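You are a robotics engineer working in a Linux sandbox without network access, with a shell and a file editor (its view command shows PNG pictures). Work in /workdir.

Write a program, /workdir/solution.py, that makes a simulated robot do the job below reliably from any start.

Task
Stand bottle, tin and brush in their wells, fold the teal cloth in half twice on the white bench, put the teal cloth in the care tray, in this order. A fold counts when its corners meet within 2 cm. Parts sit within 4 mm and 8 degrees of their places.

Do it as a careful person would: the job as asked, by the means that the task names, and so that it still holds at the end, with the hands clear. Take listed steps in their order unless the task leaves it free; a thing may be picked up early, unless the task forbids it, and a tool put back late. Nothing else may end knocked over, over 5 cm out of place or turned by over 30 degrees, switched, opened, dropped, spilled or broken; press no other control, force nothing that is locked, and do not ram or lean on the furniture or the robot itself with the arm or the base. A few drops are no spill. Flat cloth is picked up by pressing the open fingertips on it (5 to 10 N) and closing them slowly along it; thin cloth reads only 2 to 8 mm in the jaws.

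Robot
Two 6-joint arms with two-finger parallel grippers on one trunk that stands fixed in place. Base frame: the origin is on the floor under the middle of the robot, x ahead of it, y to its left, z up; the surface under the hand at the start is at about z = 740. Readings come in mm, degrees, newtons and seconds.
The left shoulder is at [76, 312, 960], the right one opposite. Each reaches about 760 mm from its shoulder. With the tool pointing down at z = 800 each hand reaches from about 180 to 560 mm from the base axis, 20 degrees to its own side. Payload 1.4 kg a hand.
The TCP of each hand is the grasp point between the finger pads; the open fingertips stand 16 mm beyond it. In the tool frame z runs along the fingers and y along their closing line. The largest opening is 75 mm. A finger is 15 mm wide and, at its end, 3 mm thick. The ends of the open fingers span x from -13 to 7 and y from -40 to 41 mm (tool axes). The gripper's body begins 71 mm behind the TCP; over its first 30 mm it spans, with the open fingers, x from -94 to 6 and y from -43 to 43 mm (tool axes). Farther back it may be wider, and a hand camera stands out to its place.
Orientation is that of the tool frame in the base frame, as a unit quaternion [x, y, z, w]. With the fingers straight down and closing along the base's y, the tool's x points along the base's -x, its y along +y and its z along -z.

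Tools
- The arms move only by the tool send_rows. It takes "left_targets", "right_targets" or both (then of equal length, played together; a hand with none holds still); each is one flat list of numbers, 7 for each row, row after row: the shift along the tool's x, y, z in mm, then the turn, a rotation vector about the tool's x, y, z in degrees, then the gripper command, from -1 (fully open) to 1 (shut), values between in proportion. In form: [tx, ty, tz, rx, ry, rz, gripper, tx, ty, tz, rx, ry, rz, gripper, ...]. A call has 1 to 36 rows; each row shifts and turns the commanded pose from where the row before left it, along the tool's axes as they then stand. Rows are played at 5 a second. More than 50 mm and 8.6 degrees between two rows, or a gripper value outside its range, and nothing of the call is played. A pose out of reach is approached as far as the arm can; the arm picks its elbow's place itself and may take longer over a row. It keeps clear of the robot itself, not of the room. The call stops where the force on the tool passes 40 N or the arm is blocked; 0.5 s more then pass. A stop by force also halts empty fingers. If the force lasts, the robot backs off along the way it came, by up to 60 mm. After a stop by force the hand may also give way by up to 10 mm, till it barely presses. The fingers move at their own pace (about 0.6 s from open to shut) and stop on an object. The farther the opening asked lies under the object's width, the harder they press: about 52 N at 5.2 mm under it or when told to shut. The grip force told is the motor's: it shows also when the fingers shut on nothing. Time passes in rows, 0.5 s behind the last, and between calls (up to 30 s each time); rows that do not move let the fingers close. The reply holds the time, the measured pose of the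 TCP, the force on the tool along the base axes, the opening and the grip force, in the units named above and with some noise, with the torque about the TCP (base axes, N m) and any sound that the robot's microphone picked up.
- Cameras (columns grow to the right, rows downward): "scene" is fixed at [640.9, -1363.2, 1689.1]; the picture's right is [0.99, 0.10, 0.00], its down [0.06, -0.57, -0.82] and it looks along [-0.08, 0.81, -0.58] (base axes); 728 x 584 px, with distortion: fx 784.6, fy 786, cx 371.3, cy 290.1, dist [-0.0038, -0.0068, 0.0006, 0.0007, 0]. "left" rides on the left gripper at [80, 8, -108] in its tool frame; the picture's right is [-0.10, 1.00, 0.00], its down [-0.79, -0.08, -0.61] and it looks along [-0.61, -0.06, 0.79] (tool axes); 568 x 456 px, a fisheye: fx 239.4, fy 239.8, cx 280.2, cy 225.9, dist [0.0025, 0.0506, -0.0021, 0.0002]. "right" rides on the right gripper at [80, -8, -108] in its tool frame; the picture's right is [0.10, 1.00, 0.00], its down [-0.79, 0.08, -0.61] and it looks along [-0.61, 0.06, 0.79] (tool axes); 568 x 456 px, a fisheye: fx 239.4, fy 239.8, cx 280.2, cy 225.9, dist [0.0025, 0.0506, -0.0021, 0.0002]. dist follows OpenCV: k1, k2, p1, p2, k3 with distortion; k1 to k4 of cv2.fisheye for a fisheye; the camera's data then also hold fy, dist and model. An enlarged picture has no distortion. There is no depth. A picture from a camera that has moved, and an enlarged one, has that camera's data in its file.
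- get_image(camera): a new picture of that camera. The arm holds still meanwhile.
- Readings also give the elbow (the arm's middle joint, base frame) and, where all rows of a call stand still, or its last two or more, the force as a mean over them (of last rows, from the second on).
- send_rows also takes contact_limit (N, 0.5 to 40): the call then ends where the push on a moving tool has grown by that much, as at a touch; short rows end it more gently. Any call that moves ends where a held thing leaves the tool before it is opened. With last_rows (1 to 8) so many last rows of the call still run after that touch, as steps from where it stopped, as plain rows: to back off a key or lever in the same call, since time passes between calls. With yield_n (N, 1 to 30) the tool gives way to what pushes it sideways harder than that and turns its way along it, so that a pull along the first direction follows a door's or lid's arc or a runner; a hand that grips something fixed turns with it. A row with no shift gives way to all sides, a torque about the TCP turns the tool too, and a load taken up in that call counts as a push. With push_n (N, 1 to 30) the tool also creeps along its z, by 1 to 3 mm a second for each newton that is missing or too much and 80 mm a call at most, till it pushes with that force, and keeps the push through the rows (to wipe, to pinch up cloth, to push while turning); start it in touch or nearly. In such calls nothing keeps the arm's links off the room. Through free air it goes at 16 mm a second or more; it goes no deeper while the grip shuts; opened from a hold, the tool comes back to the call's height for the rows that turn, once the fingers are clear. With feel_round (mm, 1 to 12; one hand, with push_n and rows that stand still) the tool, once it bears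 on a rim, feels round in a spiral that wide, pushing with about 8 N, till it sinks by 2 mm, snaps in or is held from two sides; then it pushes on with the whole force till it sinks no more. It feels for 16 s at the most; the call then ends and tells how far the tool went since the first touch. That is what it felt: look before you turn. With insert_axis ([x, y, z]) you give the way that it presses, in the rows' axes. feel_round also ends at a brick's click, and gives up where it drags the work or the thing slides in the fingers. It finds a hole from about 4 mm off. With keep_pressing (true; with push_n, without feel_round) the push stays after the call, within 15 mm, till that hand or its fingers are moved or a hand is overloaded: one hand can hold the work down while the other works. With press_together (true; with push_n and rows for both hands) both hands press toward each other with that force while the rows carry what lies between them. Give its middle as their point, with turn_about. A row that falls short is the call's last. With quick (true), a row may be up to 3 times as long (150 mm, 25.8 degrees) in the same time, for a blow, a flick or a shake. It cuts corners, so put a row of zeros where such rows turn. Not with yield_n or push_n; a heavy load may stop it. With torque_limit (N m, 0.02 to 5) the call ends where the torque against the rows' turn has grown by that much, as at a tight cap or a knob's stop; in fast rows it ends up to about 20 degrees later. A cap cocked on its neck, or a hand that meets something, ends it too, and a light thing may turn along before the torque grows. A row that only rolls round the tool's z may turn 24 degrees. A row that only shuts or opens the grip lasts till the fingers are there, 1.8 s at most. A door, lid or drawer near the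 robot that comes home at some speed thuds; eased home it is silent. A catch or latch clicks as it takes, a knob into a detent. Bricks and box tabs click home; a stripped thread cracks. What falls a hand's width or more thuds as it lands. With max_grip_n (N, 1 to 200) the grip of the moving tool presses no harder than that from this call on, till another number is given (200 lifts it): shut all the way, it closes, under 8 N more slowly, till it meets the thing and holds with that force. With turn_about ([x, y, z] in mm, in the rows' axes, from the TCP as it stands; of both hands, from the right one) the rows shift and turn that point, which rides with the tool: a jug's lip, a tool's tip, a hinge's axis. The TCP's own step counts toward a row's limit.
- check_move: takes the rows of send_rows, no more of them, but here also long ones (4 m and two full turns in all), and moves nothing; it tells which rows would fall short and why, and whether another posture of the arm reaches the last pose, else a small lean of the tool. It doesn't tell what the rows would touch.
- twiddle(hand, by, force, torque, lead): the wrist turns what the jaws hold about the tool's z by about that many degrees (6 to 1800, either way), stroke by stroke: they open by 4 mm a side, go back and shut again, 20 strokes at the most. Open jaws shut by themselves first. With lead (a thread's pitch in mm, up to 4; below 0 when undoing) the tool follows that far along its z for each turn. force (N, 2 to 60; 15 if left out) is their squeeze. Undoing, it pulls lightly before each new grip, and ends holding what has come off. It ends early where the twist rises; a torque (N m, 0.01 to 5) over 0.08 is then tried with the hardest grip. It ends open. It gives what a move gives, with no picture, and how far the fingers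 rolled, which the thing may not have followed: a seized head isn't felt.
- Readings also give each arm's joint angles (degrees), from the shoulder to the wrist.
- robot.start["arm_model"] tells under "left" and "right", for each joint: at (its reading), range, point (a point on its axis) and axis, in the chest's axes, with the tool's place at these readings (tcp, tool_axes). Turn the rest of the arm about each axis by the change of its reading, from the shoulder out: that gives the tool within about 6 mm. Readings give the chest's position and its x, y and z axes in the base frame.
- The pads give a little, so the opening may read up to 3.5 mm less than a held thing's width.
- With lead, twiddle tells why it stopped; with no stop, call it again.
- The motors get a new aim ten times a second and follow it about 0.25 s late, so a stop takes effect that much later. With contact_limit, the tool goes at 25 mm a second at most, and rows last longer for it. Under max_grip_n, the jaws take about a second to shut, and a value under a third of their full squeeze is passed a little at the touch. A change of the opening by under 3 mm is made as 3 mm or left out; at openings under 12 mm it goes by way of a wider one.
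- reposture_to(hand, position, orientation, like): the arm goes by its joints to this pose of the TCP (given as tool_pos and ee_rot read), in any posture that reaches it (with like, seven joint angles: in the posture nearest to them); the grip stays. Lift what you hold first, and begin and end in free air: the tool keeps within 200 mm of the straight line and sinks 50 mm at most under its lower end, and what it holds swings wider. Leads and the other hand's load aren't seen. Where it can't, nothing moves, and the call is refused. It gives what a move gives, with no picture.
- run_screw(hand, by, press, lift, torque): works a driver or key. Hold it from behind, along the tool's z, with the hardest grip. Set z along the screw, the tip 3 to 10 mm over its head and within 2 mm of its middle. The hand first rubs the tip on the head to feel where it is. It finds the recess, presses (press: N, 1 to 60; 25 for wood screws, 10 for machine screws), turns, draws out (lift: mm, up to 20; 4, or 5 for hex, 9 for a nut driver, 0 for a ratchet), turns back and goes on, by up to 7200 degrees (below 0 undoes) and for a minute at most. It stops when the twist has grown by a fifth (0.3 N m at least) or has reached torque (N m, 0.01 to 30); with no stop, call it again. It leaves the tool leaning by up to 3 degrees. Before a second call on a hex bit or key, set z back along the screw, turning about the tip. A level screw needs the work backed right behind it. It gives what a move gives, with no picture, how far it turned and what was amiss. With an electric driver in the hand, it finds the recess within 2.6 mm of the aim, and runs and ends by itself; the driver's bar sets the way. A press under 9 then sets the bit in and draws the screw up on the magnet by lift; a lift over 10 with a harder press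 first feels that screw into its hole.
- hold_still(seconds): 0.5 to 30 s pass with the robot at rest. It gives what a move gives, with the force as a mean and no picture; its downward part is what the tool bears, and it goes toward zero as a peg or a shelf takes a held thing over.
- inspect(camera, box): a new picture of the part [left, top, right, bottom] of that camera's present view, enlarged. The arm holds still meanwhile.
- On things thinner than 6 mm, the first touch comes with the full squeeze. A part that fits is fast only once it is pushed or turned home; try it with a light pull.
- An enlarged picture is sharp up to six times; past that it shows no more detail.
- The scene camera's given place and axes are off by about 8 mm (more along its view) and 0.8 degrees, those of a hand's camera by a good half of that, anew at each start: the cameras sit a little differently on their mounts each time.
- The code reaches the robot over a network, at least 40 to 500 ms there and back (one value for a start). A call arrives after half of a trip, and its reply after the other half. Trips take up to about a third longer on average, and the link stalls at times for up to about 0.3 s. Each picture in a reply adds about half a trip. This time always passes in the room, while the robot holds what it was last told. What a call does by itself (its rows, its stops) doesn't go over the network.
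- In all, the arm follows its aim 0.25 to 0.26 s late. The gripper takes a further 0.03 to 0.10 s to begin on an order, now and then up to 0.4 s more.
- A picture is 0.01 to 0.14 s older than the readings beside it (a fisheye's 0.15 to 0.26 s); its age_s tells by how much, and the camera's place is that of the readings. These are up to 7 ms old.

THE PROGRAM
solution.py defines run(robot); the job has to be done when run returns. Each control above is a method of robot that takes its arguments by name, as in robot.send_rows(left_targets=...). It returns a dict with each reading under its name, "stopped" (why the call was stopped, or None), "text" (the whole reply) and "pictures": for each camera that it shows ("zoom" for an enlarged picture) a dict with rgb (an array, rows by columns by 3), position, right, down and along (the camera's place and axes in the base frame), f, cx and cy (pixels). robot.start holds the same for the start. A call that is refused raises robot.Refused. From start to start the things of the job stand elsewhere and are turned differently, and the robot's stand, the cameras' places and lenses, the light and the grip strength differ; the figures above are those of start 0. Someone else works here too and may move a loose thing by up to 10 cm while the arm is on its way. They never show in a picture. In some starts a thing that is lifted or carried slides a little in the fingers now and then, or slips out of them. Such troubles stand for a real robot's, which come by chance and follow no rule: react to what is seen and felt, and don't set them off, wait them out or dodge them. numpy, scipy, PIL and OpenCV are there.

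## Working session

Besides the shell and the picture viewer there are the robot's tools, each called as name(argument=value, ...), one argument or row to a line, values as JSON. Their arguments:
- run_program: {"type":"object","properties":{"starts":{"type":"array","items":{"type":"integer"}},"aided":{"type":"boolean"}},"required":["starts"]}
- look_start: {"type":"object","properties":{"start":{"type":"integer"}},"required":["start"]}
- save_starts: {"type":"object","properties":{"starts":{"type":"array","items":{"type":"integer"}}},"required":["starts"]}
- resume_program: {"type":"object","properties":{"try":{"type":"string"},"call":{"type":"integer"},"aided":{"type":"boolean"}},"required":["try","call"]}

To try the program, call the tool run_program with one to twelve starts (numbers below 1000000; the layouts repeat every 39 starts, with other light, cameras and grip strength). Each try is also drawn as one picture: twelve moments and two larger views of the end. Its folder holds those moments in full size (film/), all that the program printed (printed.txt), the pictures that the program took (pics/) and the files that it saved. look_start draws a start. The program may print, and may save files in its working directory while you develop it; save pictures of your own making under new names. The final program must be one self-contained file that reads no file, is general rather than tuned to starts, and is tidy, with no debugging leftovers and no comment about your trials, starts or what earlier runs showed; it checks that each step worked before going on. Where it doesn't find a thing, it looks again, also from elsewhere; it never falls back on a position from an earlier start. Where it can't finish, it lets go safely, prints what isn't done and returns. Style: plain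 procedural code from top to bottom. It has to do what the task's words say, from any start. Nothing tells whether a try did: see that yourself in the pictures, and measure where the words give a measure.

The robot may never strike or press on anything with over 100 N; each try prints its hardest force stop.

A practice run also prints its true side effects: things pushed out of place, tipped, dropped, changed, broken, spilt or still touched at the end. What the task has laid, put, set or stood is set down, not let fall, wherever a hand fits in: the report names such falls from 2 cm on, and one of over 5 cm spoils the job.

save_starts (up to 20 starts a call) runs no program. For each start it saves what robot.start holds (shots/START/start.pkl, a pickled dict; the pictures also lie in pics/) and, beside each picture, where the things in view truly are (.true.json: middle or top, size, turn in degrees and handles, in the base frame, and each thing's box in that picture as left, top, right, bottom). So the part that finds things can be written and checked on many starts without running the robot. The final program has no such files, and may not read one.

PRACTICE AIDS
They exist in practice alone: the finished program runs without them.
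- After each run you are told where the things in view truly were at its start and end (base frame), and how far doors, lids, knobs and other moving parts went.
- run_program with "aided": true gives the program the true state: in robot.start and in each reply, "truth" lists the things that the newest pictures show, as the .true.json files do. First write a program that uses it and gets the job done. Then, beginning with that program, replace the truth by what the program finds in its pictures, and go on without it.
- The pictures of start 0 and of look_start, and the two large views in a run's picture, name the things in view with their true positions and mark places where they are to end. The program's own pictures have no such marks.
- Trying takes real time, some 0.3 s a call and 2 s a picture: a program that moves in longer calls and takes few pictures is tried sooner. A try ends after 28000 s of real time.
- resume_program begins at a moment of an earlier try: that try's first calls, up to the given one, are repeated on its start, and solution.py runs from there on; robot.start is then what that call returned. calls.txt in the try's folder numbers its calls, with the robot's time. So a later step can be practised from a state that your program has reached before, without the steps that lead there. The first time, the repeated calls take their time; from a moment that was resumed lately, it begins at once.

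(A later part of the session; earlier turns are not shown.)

```bash
cd /workdir && ls src dev runs | head -120 && wc -l src/*.py && cat dev/mk.sh && cat src/a_kin.py src/b_move.py
```

```text
dev:
a1.py
a10.py
a11.py
a2.py
a3.py
a4.py
a5.py
a6.py
a7.py
a8.py
a9.py
e1.py
e2.py
e3.py
e4.py
last.png
last.sh
layouts.pkl
lib.py
m1.png
m1.py
m2.png
m2.py
m3.py
m3h.py
m4.py
m5.py
m6.py
m6h.py
m7.py
m7h.py
m8.py
m9.py
m_common.py
mk.sh
mont.py
p_kin.py
p_move0.py
poses.pkl
poses2.pkl
summ.py
t1.py
t2.py
t3.py
t_kin.py
v.py
vis0.py

runs:
003_start0
004_start8
005_start8
006_start8
007_start21
008_start10
008_start21
008_start3
009_start21
009_start23
009_start28
009_start3
010_start0
010_start10
010_start21
010_start23
010_start3
010_start8
011_start0
011_start10
011_start21
011_start23
012_start0
012_start117
012_start156
012_start195
012_start39
012_start78
013_start117
013_start21
013_start23
013_start39
013_start60
013_start62
013_start78
013_start99
014_start0
014_start117
014_start156
014_start195
014_start39
014_start78
015_start138
015_start177
015_start21
015_start216
015_start255
015_start294
015_start333
015_start372
015_start60
015_start99
016_start0
017_start0
017_start1
017_start26
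017_start36
018_start0
018_start26
018_start36

src:
a_kin.py
b_move.py
c_see.py
d_survey.py
e_plan.py
e_things.py
f_cloth.py
y_dev.py
  142 src/a_kin.py
  158 src/b_move.py
  176 src/c_see.py
  325 src/d_survey.py
  204 src/e_plan.py
  169 src/e_things.py
   87 src/f_cloth.py
   91 src/y_dev.py
 1352 total
#!/bin/bash
# dev build: parts + dev helpers + given main
cd /workdir; cat src/[a-x]_*.py src/y_dev.py "$@" > solution.py; python3 -m py_compile solution.py && wc -l solution.py
"""Stows bottle, tin and brush in their wells, folds the cloth twice and lays it in the tray.

Lengths are in mm and angles in degrees. A pose is a pair (place, axes). Poses are planned where they
truly are; a model of each arm's errors, fitted from its camera's pictures, turns them into readings.
"""
import cv2
import numpy as np
from scipy.ndimage import gaussian_filter1d
from scipy.optimize import least_squares
from scipy.spatial import cKDTree
from scipy.spatial.transform import Rotation as Rot

SIDES = ('left', 'right')
SIGN = {'left': 1.0, 'right': -1.0}
UP = np.array([0.0, 0.0, 1.0])
BENCH = 740.0
S = {}


# ---------------------------------------------------------------- geometry and arms

def rotv(v):
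    return cv2.Rodrigues(np.radians(np.asarray(v, float)))[0]


def vec_of(R):
    return Rot.from_matrix(R).as_rotvec(degrees=True)


def norm(v):
    return np.linalg.norm(v, axis=-1)


def unit(v):
    return np.asarray(v, float) / np.maximum(norm(v), 1e-9)[..., None]


def wrap(a, period=360.0):
    return (a + period / 2) % period - period / 2


def heading(v):
    return np.degrees(np.arctan2(v[1], v[0]))


def along(a):
    return np.array([np.cos(np.radians(a)), np.sin(np.radians(a)), 0.0])


def at(p, z):
    return np.array([p[0], p[1], z], float)


def tool(yaw, pitch=0.0, roll=0.0):
    """Axes of a hand that points down with its back toward yaw, its tips swung that way by pitch and leftward by roll."""
    return rotv([0, 0, yaw]) @ rotv([roll, 0, 0]) @ rotv([0, -pitch, 0]) @ np.diag([-1.0, 1.0, -1.0])


def arm_base(side):
    return np.array([60.0, 300.0 * SIGN[side], 960.0])


def joints_for(side, p, R):
    """Joint angles that put the TCP at p with axes R, and their least distance from a limit."""
    z = R[:, 2]
    w = p - 166.4 * z - 44.0 * R[:, 0] - arm_base(side)
    psi = heading(w)
    out, across = along(psi), along(psi + 90)
    pitch = np.arctan2(z @ out, -z[2])
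    swing = np.degrees(np.arcsin(np.clip(z @ across, -1, 1)))
    r = w @ out - 74.05 * np.sin(pitch) - 20.0
    h = w[2] + 74.05 * np.cos(pitch)
    c = (r * r + h * h - 264.0 ** 2 - 252.2 ** 2) / (2 * 264.0 * 252.2)
    bend = np.arccos(np.clip(c, -1, 1))
    lean = np.degrees(np.arctan2(r, h) - np.arctan2(252.2 * np.sin(bend), 264.0 + 252.2 * np.cos(bend)))
    elbow = np.degrees(bend) + 13.77
    wrist = 180 - np.degrees(pitch) - lean - elbow
    x0 = -(out * np.cos(pitch) + UP * np.sin(pitch))
    spin = np.degrees(np.arctan2(-x0 @ R[:, 1], x0 @ R[:, 0]))
    s = SIGN[side]
    stretch = np.degrees(bend) - 12 - 100 * max(c - 1, 0)
    room = min(118 - lean, lean + 88, 175 - elbow, stretch, 88 - abs(wrist), 88 - abs(swing), 118 - abs(spin), 130 - abs(psi))
    return np.array([-s * psi, lean, elbow, wrist, 90 + s * swing, -s * spin]), room


def links(side, q):
    """Places of shoulder, elbow, wrist and the hand's pivot at these joint angles."""
    out = along(-SIGN[side] * q[0])
    a = np.radians([q[1], q[1] + q[2] - 13.77, q[1] + q[2] + q[3]])
    steps = np.array([264.0, 252.2, 74.05])[:, None] * (np.sin(a)[:, None] * out + np.cos(a)[:, None] * UP)
    return arm_base(side) + 20 * out + np.vstack([np.zeros(3), np.cumsum(steps, 0)])


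def pose_for(side, q):
    s = SIGN[side]
    R = tool(-s * q[0], 180 - q[1] - q[2] - q[3]) @ rotv([-s * (q[4] - 90), 0, 0]) @ rotv([0, 0, -s * q[5]])
    return links(side, q)[3] + 166.4 * R[:, 2] + 44.0 * R[:, 0], R


# The errors of an arm: shift of its base (3), offsets of its joints (6), sag of its wrist (1),
# shift and turn of its camera on the mount (6). ERROR_SPREAD is what to expect of each.
ERROR_SPREAD = np.array([15, 8, 5, 1, 0.8, 0.8, 3, 2, 2.5, 0.5, 4, 4, 4, 0.4, 0.4, 0.4])


def joint_errors(q, errors):
    d = errors[3:9].copy()
    d[3] += (0.4 + errors[9]) * np.sin(np.radians(q[1] + q[2] + q[3]))
    return d


def true_pose(side, pose, errors=None):
    """Where the hand is when it reads this pose."""
    errors = S['errors'][side] if errors is None else errors
    q = joints_for(side, *pose)[0]
    p0, R0 = pose_for(side, q)
    p1, R1 = pose_for(side, q + joint_errors(q, errors))
    return pose[0] + p1 - p0 + errors[:3], R1 @ R0.T @ pose[1]


def reading_for(side, pose):
    """What the hand reads when it is at this pose."""
    errors = S['errors'][side]
    p = pose[0] - errors[:3]
    q = joints_for(side, p, pose[1])[0]
    p0, R0 = pose_for(side, q)
    p1, R1 = pose_for(side, q - joint_errors(q, errors))
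    return p + p1 - p0, R1 @ R0.T @ pose[1]


def room_at(side, pose):
    """How far the joints stay from their limits at this pose; below zero it is out of reach."""
    return min(joints_for(side, pose[0] - S['errors'][side][:3], pose[1])[1] + 3, joints_for(side, *reading_for(side, pose))[1])


def leaned(side, pose, room=4.0, most=60):
    """The pose with the fingertips swung away from the arm's base by no more than its reach asks."""
    across = along(heading(pose[0] - arm_base(side)) + 90)
    for lean in range(0, most + 1, 2):
        R = rotv(-across * lean) @ pose[1]
        if room_at(side, (pose[0], R)) >= room:
            break
    return pose[0], R


# ---------------------------------------------------------------- moving

def note(reply):
    if 'left_tool_pos' in reply:
        S['last'] = reply
    return reply


def reading(side):
    r = S['last']
    return np.array(r[side + '_tool_pos'], float), Rot.from_quat(r[side + '_ee_rot']).as_matrix()


def where(side):
    return true_pose(side, reading(side))


def width(side):
    return S['last'][side + '_gripper_width']


def force(side):
    return np.array(S['last'][side + '_contact_force'], float)


def grip_for(opening):
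    return float(np.clip(1 - opening / 37.5, -1, 1))


def begin(robot):
    S.clear()
    note(robot.start)
    S['errors'] = {s: np.zeros(16) for s in SIDES}
    S['sightings'] = {s: [] for s in SIDES}
    S['tips'] = {s: [] for s in SIDES}
    S['aim'] = {s: reading(s) for s in SIDES}
    S['grip'] = {s: grip_for(width(s)) if S['last'][s + '_grasp_force'] < 3 else 1.0 for s in SIDES}


def play(robot, paths, **options):
    """Plays rows (reading's place, axes, grip) on one hand or both. Gives why they ended early, or None."""
    n = max(len(rows) for rows in paths.values())
    paths = {s: rows + rows[-1:] * (n - len(rows)) for s, rows in paths.items()}
    for first in range(0, n, 36):
        targets = {}
        for s, rows in paths.items():
            p, R = S['aim'][s]
            flat = []
            for p1, R1, g in rows[first:first + 36]:
                flat += [*(R.T @ (p1 - p)), *vec_of(R.T @ R1), g]
                p, R = p1, R1
            targets[s + '_targets'] = [round(float(x), 4) for x in flat]
            S['aim'][s], S['grip'][s] = (p, R), g
        why = note(robot.send_rows(**targets, **options))['stopped']
        log_play(paths, options)  #DEV
        if not why and 'push_n' not in options and any(norm(reading(s)[0] - S['aim'][s][0]) > 30 for s in paths):
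            why = 'fell short'
        if why or 'push_n' in options:
            take_up(paths)
        if why:
            return why
    return None


def take_up(sides, share=1.0):
    """Draws what the hands are believed to be told toward what they read."""
    for s in sides:
        (p, R), (p1, R1) = S['aim'][s], reading(s)
        S['aim'][s] = p + share * (p1 - p), R @ rotv(share * vec_of(R.T @ R1))


def row_count(a, b, step, turn):
    return max(norm(b[0] - a[0]) / step, norm(vec_of(a[1].T @ b[1])) / turn)


def straight(a, b, n):
    v = vec_of(a[1].T @ b[1])
    return [(a[0] + (b[0] - a[0]) * k / n, a[1] @ rotv(v * k / n)) for k in range(1, n + 1)]


def by_joints(side, a, b, step, turn):
    qa, qb = joints_for(side, *a)[0], joints_for(side, *b)[0]
    fine = [pose_for(side, qa + (qb - qa) * k / 30) for k in range(31)]
    n = max(1, int(np.ceil(30 * max(row_count(u, v, step, turn) for u, v in zip(fine, fine[1:])))))
    return [pose_for(side, qa + (qb - qa) * k / n) for k in range(1, n + 1)]


def move(robot, goals, step=25.0, turn=7.0, **options):
    """Takes the hands on straight lines through their poses, in step with each other."""
    goals = {s: [reading_for(s, pose) for pose in (g if isinstance(g, list) else [g])] for s, g in goals.items()}
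    here = {s: S['aim'][s] for s in goals}
    paths = {s: [] for s in goals}
    for k in range(max(len(g) for g in goals.values())):
        there = {s: g[min(k, len(g) - 1)] for s, g in goals.items()}
        n = max(1, int(np.ceil(max(row_count(here[s], there[s], step, turn) for s in goals))))
        for s in goals:
            paths[s] += [(*pose, S['grip'][s]) for pose in straight(here[s], there[s], n)]
        here = there
    return play(robot, paths, **options)


def travel(robot, goals, step=40.0, turn=8.0):
    """Takes the hands through free air by their joints, never much below the lower end of a leg."""
    paths = {}
    for s, g in goals.items():
        here, paths[s] = S['aim'][s], []
        for pose in g if isinstance(g, list) else [g]:
            there = reading_for(s, pose)
            floor = min(here[0][2], there[0][2])
            for p, R in by_joints(s, here, there, 0.9 * step, turn)[:-1]:
                for z in np.arange(floor, p[2], -5.0):
                    if joints_for(s, at(p, z), R)[1] > 0:
                        p = at(p, z)
                        break
                paths[s].append((p, R))
            paths[s].append(there)
            here = there
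        rows, here = [], S['aim'][s]
        for pose in paths[s]:
            rows += straight(here, pose, max(1, int(np.ceil(row_count(here, pose, 49.0, 8.5)))))
            here = pose
        paths[s] = [(*pose, S['grip'][s]) for pose in rows]
    why = play(robot, paths)
    take_up(goals, 0.3)
    return why


def nudge(robot, shifts, step=10.0, **options):
    """Shifts the hands by so much from what they were last told."""
    n = max(1, int(np.ceil(max(norm(d) for d in shifts.values()) / step)))
    paths = {s: [(S['aim'][s][0] + d * k / n, S['aim'][s][1], S['grip'][s]) for k in range(1, n + 1)] for s, d in shifts.items()}
    return play(robot, paths, **options)


def settle(robot, goals, within=0.8, tries=4):
    """Corrects the hands till they have truly got to their poses."""
    for _ in range(tries):
        paths = {}
        for s, pose in goals.items():
            (p, R), (p1, R1), (p0, R0) = reading_for(s, pose), reading(s), S['aim'][s]
            if norm(p - p1) > within or norm(vec_of(R @ R1.T)) > within:
                there = p0 + 0.9 * (p - p1), rotv(0.7 * vec_of(R @ R1.T)) @ R0
                n = max(1, int(np.ceil(row_count((p0, R0), there, 10.0, 4.0))))
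                paths[s] = [(*x, S['grip'][s]) for x in straight((p0, R0), there, n)]
        if not paths or play(robot, paths):
            break


def set_grip(robot, sides, opening, rows=1, **options):
    g = grip_for(opening)
    paths = {s: [(*S['aim'][s], S['grip'][s] + (g - S['grip'][s]) * k / rows) for k in range(1, rows + 1)] for s in sides}
    return play(robot, paths, **options)


def wait(robot, sides, rows=1, **options):
    return play(robot, {s: [(*S['aim'][s], S['grip'][s])] * rows for s in sides}, **options)
```

```bash
cd /workdir && cat src/c_see.py src/d_survey.py
```

```text
# ---------------------------------------------------------------- cameras and edges

def axes_of(cam):
    return np.array([cam['right'], cam['down'], cam['along']])


def placed(cam, position, axes):
    return {**cam, 'position': position, 'right': axes[0], 'down': axes[1], 'along': axes[2]}


def moved(cam, x):
    """The camera shifted by x[:3] and turned by x[3:6]."""
    return placed(cam, cam['position'] + x[:3], axes_of(cam) @ rotv(x[3:6]).T)


def project(cam, points):
    d = (np.asarray(points, float) - cam['position']) @ axes_of(cam).T
    if cam.get('model') == 'fisheye':
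        rho = np.maximum(norm(d[..., :2]), 1e-9)
        t = np.arctan2(rho, d[..., 2])
        xy = d[..., :2] * (t * np.polyval([*cam['dist'][::-1], 1], t * t) / rho)[..., None]
    else:
        xy = d[..., :2] / np.maximum(d[..., 2:], 1.0)
        if cam.get('dist') is not None:
            k1, k2, p1, p2, k3 = cam['dist']
            x, y = np.clip(xy[..., 0], -1, 1), np.clip(xy[..., 1], -1, 1)
            r2 = x * x + y * y
            g = r2 * (k1 + r2 * (k2 + r2 * k3))
            xy = xy + np.stack([x * g + 2 * p1 * x * y + p2 * (r2 + 2 * x * x), y * g + p1 * (r2 + 2 * y * y) + 2 * p2 * x * y], -1)
    return xy * [cam['f'], cam.get('fy', cam['f'])] + [cam['cx'], cam['cy']]


def rays(cam, uv):
    xy = (np.asarray(uv, float) - [cam['cx'], cam['cy']]) / [cam['f'], cam.get('fy', cam['f'])]
    if cam.get('model') == 'fisheye':
        rho = np.maximum(norm(xy), 1e-9)
        t = rho
        for _ in range(12):
            t = (t + rho / np.polyval([*cam['dist'][::-1], 1], t * t)) / 2
        d = np.concatenate([xy * (np.sin(t) / rho)[..., None], np.cos(t)[..., None]], -1)
    else:
        if cam.get('dist') is not None:
            xy = cv2.undistortPoints(xy.reshape(-1, 1, 2), np.eye(3), np.asarray(cam['dist'], float)).reshape(xy.shape)
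        d = np.concatenate([xy, np.ones_like(xy[..., :1])], -1)
    return unit(d @ axes_of(cam))


def on_level(cam, uv, z):
    d = rays(cam, uv)
    return cam['position'] + d * ((z - cam['position'][2]) / np.minimum(d[..., 2:], -0.02))


def in_view(cam, uv, margin=4):
    h, w = cam['rgb'].shape[:2]
    ok = (uv[..., 0] > margin) & (uv[..., 0] < w - 1 - margin) & (uv[..., 1] > margin) & (uv[..., 1] < h - 1 - margin)
    return ok & (norm(uv - [cam['cx'], cam['cy']]) < 272) if cam.get('model') == 'fisheye' else ok


def sample(image, uv):
    uv = np.asarray(uv, np.float32)
    flat = uv.ndim == 2
    uv = uv[:, None] if flat else uv
    out = cv2.remap(image, uv[..., 0].copy(), uv[..., 1].copy(), cv2.INTER_LINEAR)
    return out[:, 0] if flat else out


def level_grid(centre, half, res):
    """Points on the level of centre; columns run along x and rows along y."""
    gx, gy = np.meshgrid(np.arange(-half[0], half[0] + res / 2, res), np.arange(-half[1], half[1] + res / 2, res))
    return np.stack([gx, gy, 0 * gx], -1) + centre


def white_of(cam):
    """The colour of the bench in a picture."""
    if 'white' not in cam:
        some = cv2.GaussianBlur(cam['rgb'], (0, 0), 0.8)[::4, ::4].reshape(-1, 3).astype(np.float32)
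        pale = some[some.min(1) > 0.68 * some.max(1)]
        pale = pale if len(pale) > 50 else some
        light = pale.sum(1)
        cam['white'] = np.maximum(np.median(pale[(light >= np.percentile(light, 85)) & (light <= np.percentile(light, 98))], 0), 1)
    return cam['white']


def colours(cam):
    """The picture with the white of the bench scaled to one."""
    if 'colours' not in cam:
        cam['colours'] = cv2.GaussianBlur(cam['rgb'].astype(np.float32), (0, 0), 0.8) / white_of(cam)
    return cam['colours']


def tealness(c):
    r, g, b = c[..., 0], c[..., 1], c[..., 2]
    return np.minimum(g - r, 2 * (g - b) + 0.4 * g) / (g + 0.1)


def steepest(cam, image, uv, n, reach, either=False):
    """Looks from pixels along their normals for the steepest rise of image. Gives the pixels found and the rises."""
    steps = np.arange(-reach - 3, reach + 3.1, 0.5)
    rise = 2 * gaussian_filter1d(sample(image, uv[:, None] + steps[None, :, None] * n[:, None]), 2, axis=1, order=1)
    rise = np.abs(rise) if either else rise
    k, i = np.argmax(rise[:, 6:-6], 1) + 6, np.arange(len(uv))
    a, b, c = rise[i, k - 1], rise[i, k], rise[i, k + 1]
    hits = uv + (steps[k] + 0.25 * np.clip((a - c) / np.minimum(a - 2 * b + c, -1e-9), -1, 1))[:, None] * n
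    return hits, b * (in_view(cam, hits) & (b >= a) & (b >= c))


def edge_search(cam, image, points, tangents, inward, reach):
    """Looks across a model's edges for the steepest rise of image inward. Gives pixels, their normals and the rises."""
    uv = project(cam, points)
    t = unit(project(cam, points + tangents) - uv)
    n = np.stack([-t[:, 1], t[:, 0]], -1)
    n *= np.where(np.sum((project(cam, points + inward) - uv) * n, 1) < 0, -1, 1)[:, None]
    hits, rise = steepest(cam, image, uv, n, reach)
    return hits, n, rise


def rounded_box(hx, hy, r, step):
    """Points round a level rectangle with round corners, and their inward normals."""
    points, inward = [], []
    for k, (sx, sy) in enumerate([(1, 1), (-1, 1), (-1, -1), (1, -1)]):
        centre = np.array([sx * (hx - r), sy * (hy - r), 0.0])
        for a in np.linspace(0, 90, max(2, int(1.6 * r / step)), endpoint=False):
            points.append(centre + r * along(90 * k + a))
            inward.append(-along(90 * k + a))
        for s in np.arange(0, 2 * ((hy if k % 2 else hx) - r), step):
            points.append(centre + r * along(90 * k + 90) + s * along(90 * k + 180))
            inward.append(-along(90 * k + 90))
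    return np.array(points), np.array(inward)


def as_mounted(side, cam, pose, errors):
    """The hand's camera where it truly is, from where it is told to be with the hand reading pose."""
    p, R = true_pose(side, pose, errors)
    turn = R @ pose[1].T
    return placed(cam, p + turn @ (cam['position'] - pose[0]) + R @ errors[10:13], axes_of(cam) @ (rotv(R @ errors[13:16]) @ turn).T)


def picture(robot, name, box=None):
    """A new picture of a camera, or of a part of its view, with the camera where it truly is."""
    if box is None:
        told = note(robot.get_image(camera=name))['pictures'][name]
    else:
        told = note(robot.inspect(camera=name, box=box))['pictures']['zoom']
    told = {k: np.asarray(v, float) if k in ('position', 'right', 'down', 'along') else v for k, v in told.items()}
    if name == 'scene':
        cam = moved(told, S.get('scene_error', np.zeros(6)))
    else:
        cam = as_mounted(name, told, reading(name), S['errors'][name])
        cam.update(side=name, reading=reading(name), hand=where(name), opening=width(name))
    cam['told'] = {k: v for k, v in told.items() if k != 'rgb'}
    if box is None:
        S[name + '_view'] = cam
    elif name != 'scene':
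        cam['white'] = white_of(S[name + '_view'])
    log_picture(name, cam)  #DEV
    return cam


def close_up(robot, name, points):
    """An enlarged picture that takes in these points."""
    cam = S[name + '_view']
    if name != 'scene':
        cam = as_mounted(name, cam['told'], cam['reading'], S['errors'][name])
        p, R = true_pose(name, S[name + '_view']['reading'])
        points = (np.asarray(points) - where(name)[0]) @ where(name)[1] @ R.T + p
    h, w = S[name + '_view']['rgb'].shape[:2]
    uv = project(cam, points)
    low = np.clip(uv.min(0) - 4, 0, [w - 41, h - 41])
    high = np.clip(uv.max(0) + 4, low + 40, [w - 1, h - 1])
    return picture(robot, name, [int(low[0]), int(low[1]), int(high[0]), int(high[1])])


def around(centre, half, height=0.0):
    return np.array([[sx * half, sy * half, z] for sx in (-1, 1) for sy in (-1, 1) for z in (0, height)]) + centre


# ---------------------------------------------------------------- the cloth and the tray in pictures

CLOTH_SIDE = 343.0
CLOTH_LEVEL = BENCH + 1.5
TRAY_HALF = (145.0, 111.0)
TRAY_FLOOR = BENCH + 4.0
# For each well: its middle along and across the tray, its rim's height over the bench, its outer half sizes and corner radius.
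WELLS = {'bottle': (110.0, 81.5, 24.0, 25.0, 25.0, 25.0),
         'tin': (110.0, 23.5, 17.0, 29.0, 29.0, 29.0),
         'brush': (110.0, -58.0, 18.0, 19.4, 44.4, 2.5)}


def in_tray(tray, points):
    """Points given along, across and over the tray (x, y, yaw), in the base frame."""
    return np.asarray(points, float) @ rotv([0, 0, tray[2]]).T + at(tray, BENCH)


def tray_edges():
    """Points on the tray's top edge and on the wells' rims, their inward normals, and which belong to rims."""
    points, inward = rounded_box(*TRAY_HALF, 12.0, 5.0)
    parts = [(points + 23.0 * UP, inward, np.zeros(len(points), bool))]
    for x, y, z, hx, hy, r in WELLS.values():
        points, inward = rounded_box(hx, hy, r, 3.0)
        parts.append((points + [x, y, z], inward, np.ones(len(points), bool)))
    return [np.concatenate(column) for column in zip(*parts)]


def tray_hits(cam, tray, reach, rims=True):
    """The tray's edges as found in a picture: model points, pixels and normals."""
    local, inward, rim = tray_edges()
    points, inward = in_tray(tray, local), inward @ rotv([0, 0, tray[2]]).T
    tangents = np.cross(inward, UP)
    light = colours(cam).mean(2)
    hits, n, rise = edge_search(cam, -light, points, tangents, inward, reach)
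    ok = ~rim & (rise > 0.04) & (np.sum(unit(cam['position'] - points) * inward, 1) > 0.1)
    ok &= (sample(light, hits - 3 * n) > 0.5) & (sample(light, hits + 3 * n) < 0.7)
    if rims:
        rim_hits, rim_n, rise = edge_search(cam, light, points, tangents, inward, reach)
        hits[rim], n[rim] = rim_hits[rim], rim_n[rim]
        ok |= rim & (rise > 0.012) & (sample(light, rim_hits + 3 * rim_n) < 0.8)
    ok &= ~behind_hand(cam, hits)
    return local[ok], hits[ok], n[ok], rim[ok]


def spot_tray(cam):
    """The tray as the grey rectangle with bench all round it: x, y and yaw, or None."""
    res = 4.0
    grid = level_grid(np.array([520.0, 0.0, BENCH + 14]), (480, 760), res)
    c = sample(colours(cam), project(cam, grid))
    light, teal = c.mean(2), tealness(c) > 0.2
    grey = (light > 0.08) & (light < 0.62) & (np.ptp(c, axis=2) < 0.45 * c.max(2)) & ~teal
    bench = (light > 0.62) | teal
    patch = level_grid(np.zeros(3), (220, 220), res)
    best = (0.0, None)
    for yaw in range(-90, 90, 5):
        d = np.max(np.abs(patch @ rotv([0, 0, yaw]))[..., :2] - TRAY_HALF, axis=2)
        inside, ring = (d < -4).astype(np.float32), ((d > 6) & (d < 34)).astype(np.float32)
        score = cv2.filter2D(grey.astype(np.float32), -1, inside / inside.sum(), borderType=cv2.BORDER_CONSTANT)
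        score *= cv2.filter2D(bench.astype(np.float32), -1, ring / ring.sum(), borderType=cv2.BORDER_CONSTANT)
        k = np.unravel_index(np.argmax(score), score.shape)
        if score[k] > best[0]:
            best = score[k], np.array([*grid[k][:2], yaw])
    return best[1] if best[0] > 0.5 else None


def fit_tray(cam, tray, reaches):
    """The tray's place fitted to its edges, and how many points on the wells' rims agree with it."""
    start, agree = np.array(tray, float), 0
    for reach in reaches:
        local, hits, n, rim = tray_hits(cam, tray, reach, rims=reach < 6)
        if len(local) < 20:
            return tray, 0
        fit = least_squares(lambda x: np.r_[np.sum((project(cam, in_tray(x, local)) - hits) * n, 1), (x - start) / 20],
                            tray, loss='cauchy', f_scale=max(0.7, reach / 5))
        tray, agree = fit.x, int(np.sum(rim & (np.abs(fit.fun[:-3]) < 1.5)))
    return tray, agree


def cloth_mask(cam):
    """The largest teal patch of a picture."""
    mask = cv2.morphologyEx((tealness(colours(cam)) > 0.22).astype(np.uint8), cv2.MORPH_OPEN, np.ones((3, 3)))
    count, labels, stats, _ = cv2.connectedComponentsWithStats(mask)
    return labels == 1 + np.argmax(stats[1:, cv2.CC_STAT_AREA]) if count > 1 else mask > 0


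def cloth_rim(cam, step=2.0):
    """Evenly spaced points counterclockwise round the cloth as seen, and which of them lie against bare bench."""
    contours = cv2.findContours(cloth_mask(cam).astype(np.uint8), cv2.RETR_EXTERNAL, cv2.CHAIN_APPROX_NONE)[0]
    if not contours or max(len(c) for c in contours) < 60:
        return np.zeros((0, 3)), np.zeros(0, bool)
    uv = gaussian_filter1d(max(contours, key=len)[:, 0].astype(float), 1.2, axis=0, mode='wrap')
    points = on_level(cam, uv, CLOTH_LEVEL)
    if cv2.contourArea(points[:, :2].astype(np.float32), True) < 0:
        points = points[::-1]
    run = np.r_[0, np.cumsum(norm(np.diff(points, axis=0)))]
    marks = np.linspace(0, run[-1], int(np.clip(run[-1] / step, 20, 3000)), endpoint=False)
    points = np.stack([np.interp(marks, run, points[:, i]) for i in range(3)], -1)
    hits, n, ok = cloth_hits(cam, points, rim_tangents(points), 3)
    return np.where(ok[:, None], on_level(cam, hits, CLOTH_LEVEL), points), ok


def rim_tangents(points):
    return unit(np.roll(points, -2, 0) - np.roll(points, 2, 0))


def cloth_hits(cam, points, tangents, reach):
    c = colours(cam)
    hits, n, rise = edge_search(cam, -c[..., 0], points, tangents, np.cross(UP, tangents), reach)
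    inner, outer = sample(c, hits + 4 * n), sample(c, hits - 4 * n)
    return hits, n, (rise > 0.03) & (tealness(inner) > 0.2) & (tealness(outer) < 0.12) & (outer[:, 0] > 0.42)


def rim_corner(points, ok, toward):
    """The cloth's corner that stands out most in this direction, and whether both its edges are in plain view."""
    k = int(np.argmax(points @ toward))
    lines, seen = [], True
    for sense in (-1, 1):
        span = (k + sense * np.arange(2, 11)) % len(points)
        mid = points[span, :2].mean(0)
        normal = np.linalg.svd(points[span, :2] - mid)[2][1]
        lines.append([*normal, normal @ mid])
        seen &= bool(ok[span].mean() > 0.6)
    lines = np.array(lines)
    if abs(np.linalg.det(lines[:, :2])) > 0.5:
        corner = at(np.linalg.solve(lines[:, :2], lines[:, 2]), CLOTH_LEVEL)
        if norm(corner - points[k]) < 6:
            return corner, seen
    return points[k], False


def rim_corners(points, ok):
    """The four corners (near left, near right, far right, far left) and which of them are in plain view."""
    yaw = wrap(cv2.minAreaRect(points[:, :2].astype(np.float32))[2], 90)
    found = [rim_corner(points, ok, along(yaw + a)) for a in (135, -135, -45, 45)]
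    return np.array([f[0] for f in found]), np.array([f[1] for f in found])


def side_lengths(corners):
    return norm(corners - np.roll(corners, -1, 0))


def hides(side, pose, points):
    """How far the arm keeps off the scene camera's lines of sight to these points."""
    eye = S['scene_view']['position']
    joints = np.vstack([links(side, joints_for(side, *pose)[0]), pose[0]])
    body = np.concatenate([np.linspace(a, b, 6) for a, b in zip(joints, joints[1:])]) - eye
    return norm(np.cross(body[:, None], unit(points - eye)[None])).min() - 60


def park_pose(side, points):
    """A pose high over the near edge of the bench at which the arm hides the least of these points."""
    poses = [(at(arm_base(side) + r * along(-SIGN[side] * a), 1000.0), tool(-SIGN[side] * a))
             for r in (190, 260) for a in ((0, -25, 25) if side == 'left' else (0, -25, -50, -75, 25))]
    return max(poses, key=lambda pose: min(hides(side, pose, points), 30) + 0.01 * (pose[0][0] - abs(pose[0][1] - arm_base(side)[1])))


def park(robot, sides, points):
    return travel(robot, {s: park_pose(s, points) for s in sides})


def bench_points():
    return level_grid(np.array([480.0, 30.0, BENCH]), (240, 480), 60).reshape(-1, 3)


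def survey(robot):
    """Finds the tray and the open cloth, and rights the scene camera by their sizes. Gives whether it did."""
    cam = picture(robot, 'scene')
    tray = spot_tray(cam)
    rim, ok = cloth_rim(cam)
    if tray is None or len(rim) < 300:
        return False
    cloth_cam = close_up(robot, 'scene', np.r_[rim + [15, 15, 0], rim - [15, 15, 0]])
    tray_cam = close_up(robot, 'scene', around(at(tray, BENCH), 170, 24))
    corners, seen = rim_corners(*cloth_rim(cloth_cam))
    if not seen.all() or np.abs(side_lengths(corners) - CLOTH_SIDE).max() > 40:
        return False
    corner_pixels, tray_pixel = project(cloth_cam, corners), project(cam, at(tray, BENCH + 14))

    def cloth_misfit(x):
        lengths = side_lengths(on_level(moved(cloth_cam['told'], x), corner_pixels, CLOTH_LEVEL))
        return np.r_[(lengths - CLOTH_SIDE) / 1.2, x[:3] / 8, x[3:6] / 0.5]
    x = least_squares(cloth_misfit, np.zeros(6), loss='soft_l1').x
    tray[:2] = on_level(moved(cam['told'], x), tray_pixel, BENCH + 14)[:2]
    fits = [fit_tray(moved({**tray_cam, **tray_cam['told']}, x), tray + [0, 0, turn], (24, 12, 8, 5, 3)) for turn in (0, 180)]
    tray, agree = max(fits, key=lambda f: f[1])
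    if agree < 30:
        return False
    x = np.r_[x, tray]
    for reach in (5, 3):
        local, hits, n, _ = tray_hits(moved({**tray_cam, **tray_cam['told']}, x), x[6:], reach)
        x = least_squares(lambda x: np.r_[cloth_misfit(x), np.sum((project(moved(tray_cam['told'], x), in_tray(x[6:], local)) - hits) * n, 1) / 2],
                          x, loss='soft_l1').x
    log('survey', agree, x, cloth_misfit(x)[:4])  #DEV
    S['scene_error'], S['tray'] = x[:6], x[6:]
    S['scene_view'] = moved({**cam, **cam['told']}, x)
    rim, ok = cloth_rim(moved({**cloth_cam, **cloth_cam['told']}, x))
    S['corners'] = rim_corners(rim, ok)[0]
    ok &= cKDTree(S['corners']).query(rim)[0] > 7
    S['outline'] = rim[ok], rim_tangents(rim)[ok]
    return True


# ---------------------------------------------------------------- fitting the errors of the arms

FINGERTIPS = np.array([[5.5, -39.15, 16.0], [5.5, 40.35, 16.0]])


def finger_points(opening):
    """Corner points of each finger in the tool frame."""
    shape = np.array([[6, 0, 16], [6, 3.5, 16], [-9, 0, 16], [-9, 3.5, 16], [7, 0, 0], [7, 9, 0], [-20, 0, -2], [-20, 9, -2],
                      [7, 0, -58], [7, 27, -52], [-62, 0, -58], [-62, 27, -52]], float)
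    return [(shape + [0, opening / 2, 0]) * [1, sense, 1] for sense in (-1, 1)]


def hand_mask(cam):
    """The part of a hand's picture that the hand itself may cover."""
    if 'hand_mask' not in cam:
        mask = np.zeros(cam['rgb'].shape[:2], np.uint8)
        p, R = cam['hand']
        body = np.array([[x, y, z] for x in (-94, 7) for y in (-46, 46) for z in (-58, -100)], float)
        for part in (*finger_points(cam['opening']), body):
            edges = (part[:, None, None] + (part[None, :, None] - part[:, None, None]) * np.linspace(0, 1, 6)[:, None]).reshape(-1, 3)
            edges = edges[(edges @ R.T + p - cam['position']) @ cam['along'] > 10]
            cv2.fillConvexPoly(mask, cv2.convexHull(np.round(project(cam, edges @ R.T + p)).astype(np.int32)), 1)
        size = 2 * int(cam['f'] / 100) + 1
        cam['hand_mask'] = cv2.dilate(mask, np.ones((size, size)))
    return cam['hand_mask']


def behind_hand(cam, uv):
    return sample(hand_mask(cam), uv) > 0 if 'hand' in cam else np.zeros(len(uv), bool)


def spot_fingertip(cam, guess):
    """The pixel of the point of a dark finger that stands up into the picture near guess, or None."""
    uv = np.stack(np.meshgrid(np.arange(-30, 30, 0.25), np.arange(-34, 34, 0.25)), -1) + guess
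    light = cv2.GaussianBlur(cam['rgb'].max(2).astype(np.float32), (0, 0), 0.6)
    patch = cv2.remap(light, uv[..., 0].astype(np.float32), uv[..., 1].astype(np.float32), cv2.INTER_CUBIC)
    dark, bright = np.percentile(patch[-30:], 8), np.median(patch[:100])
    labels = cv2.connectedComponents((patch < (dark + bright) / 2).astype(np.uint8))[1]
    if bright < 2.2 * dark or not labels[-1].any():
        return None
    finger = labels == np.bincount(labels[-1][labels[-1] > 0]).argmax()
    top = np.nonzero(finger.any(1))[0][0]
    if not (8 < top < 225 and 18 < finger[top + 12].sum() < 34 and 42 < finger[top + 40].sum() < 60):
        return None
    return np.array([uv[top + 6][finger[top + 6], 0].mean(), uv[top, 0, 1]])


def sight(cam, rough):
    """The camera's pose from the cloth's outline and the tray in its picture, with its weight; None where they don't show."""
    points, tangents = S['outline']
    spread = np.array([25, 25, 15, 4, 4, 4.0])
    x = np.zeros(6)
    if rough:
        rim, ok = cloth_rim(cam, 8.0)
        if ok.sum() < 30:
            return None
        uv, tree = project(cam, rim[ok]), cKDTree(points)
        for scale in (25, 8, 3):
            x = least_squares(lambda x: np.r_[tree.query(on_level(moved(cam, x), uv, CLOTH_LEVEL))[0], x / spread],
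                              x, loss='cauchy', f_scale=scale, x_scale=spread, diff_step=None, max_nfev=40).x
    for reach in (8, 4, 2):
        now = moved(cam, x)
        hits, n, ok = cloth_hits(now, points[::2], tangents[::2], reach)
        model, hits, n = points[::2][ok], hits[ok], n[ok]
        if reach < 8:
            now['hand_mask'] = hand_mask(cam)
            local, more, more_n, _ = tray_hits(now, S['tray'], reach, rims=False)
            model, hits, n = np.r_[model, in_tray(S['tray'], local)], np.r_[hits, more], np.r_[n, more_n]
        if len(model) < 70:
            return None
        fit = least_squares(lambda x: np.r_[np.sum((project(moved(cam, x), model) - hits) * n, 1), x / spread],
                            x, loss='cauchy', f_scale=max(0.5, reach / 5))
        x = fit.x
    if np.median(np.abs(fit.fun[:-6])) > 0.45:
        return None
    doubt = np.linalg.inv(fit.jac.T @ fit.jac) * 1.5 + np.diag([0.9, 0.9, 0.9, 0.17, 0.17, 0.17]) ** 2
    seen = moved(cam, x)
    return seen['position'], axes_of(seen), np.linalg.inv(np.linalg.cholesky(doubt))


def learn(cam):
    """Adds what a hand's picture tells of that arm's errors and fits them anew. Gives the picture with the camera righted."""
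    side = cam['side']
    if cam['opening'] > 74:
        p, R = cam['reading']
        for tip in FINGERTIPS:
            uv = spot_fingertip(cam, project(cam['told'], p + R @ tip))
            if uv is not None:
                S['tips'][side].append((tip, rays(cam['told'], uv) @ axes_of(cam['told']).T))
    seen = sight(cam, len(S['sightings'][side]) < 3) if 'outline' in S else None
    if seen:
        S['sightings'][side].append((cam['told'], cam['reading'], *seen))

    def misfit(errors):
        out = [errors / ERROR_SPREAD]
        for told, pose, position, axes, weight in S['sightings'][side]:
            model = as_mounted(side, told, pose, errors)
            out.append(weight @ np.r_[position - model['position'], vec_of(axes.T @ axes_of(model))])
        mounted = as_mounted(side, cam['told'], cam['reading'], errors)
        p, R = true_pose(side, cam['reading'], errors)
        out += [(unit(axes_of(mounted) @ (p + R @ tip - mounted['position'])) - ray)[:2] / 0.004 for tip, ray in S['tips'][side][:12]]
        return np.concatenate(out)
    S['errors'][side] = least_squares(misfit, S['errors'][side], loss='soft_l1', f_scale=2.0, x_scale=ERROR_SPREAD, max_nfev=12).x
    righted = as_mounted(side, {**cam, **cam['told']}, cam['reading'], S['errors'][side])
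    righted.pop('hand_mask', None)
    righted['hand'] = true_pose(side, cam['reading'])
    log_learn(cam, righted, seen)  #DEV
    return righted


def calibrate(robot, side):
    """Looks at the cloth from several postures of one arm. Gives whether enough of them told where the hand is."""
    middle, s = S['corners'].mean(0), SIGN[side]
    far = at(S['tray'], 0) + [40, 40, 0] if side == 'right' else middle + [20, 230, 0]
    views = [(middle + [-110, 110 * s, 0], -25 * s, 0), (middle + [-70, -20 * s, 0], -10 * s, 30),
             (middle + [-130, 170 * s, 0], -95 * s, 0), (far, -50 * s, 15), (middle + [-120, 30 * s, 0], 45 * s, 0)]
    for place, yaw, pitch in views:
        travel(robot, {side: leaned(side, (at(place, BENCH + 175), tool(yaw, pitch)), 8)})
        wait(robot, [side])
        learn(picture(robot, side))
    return len(S['sightings'][side]) >= 3
```

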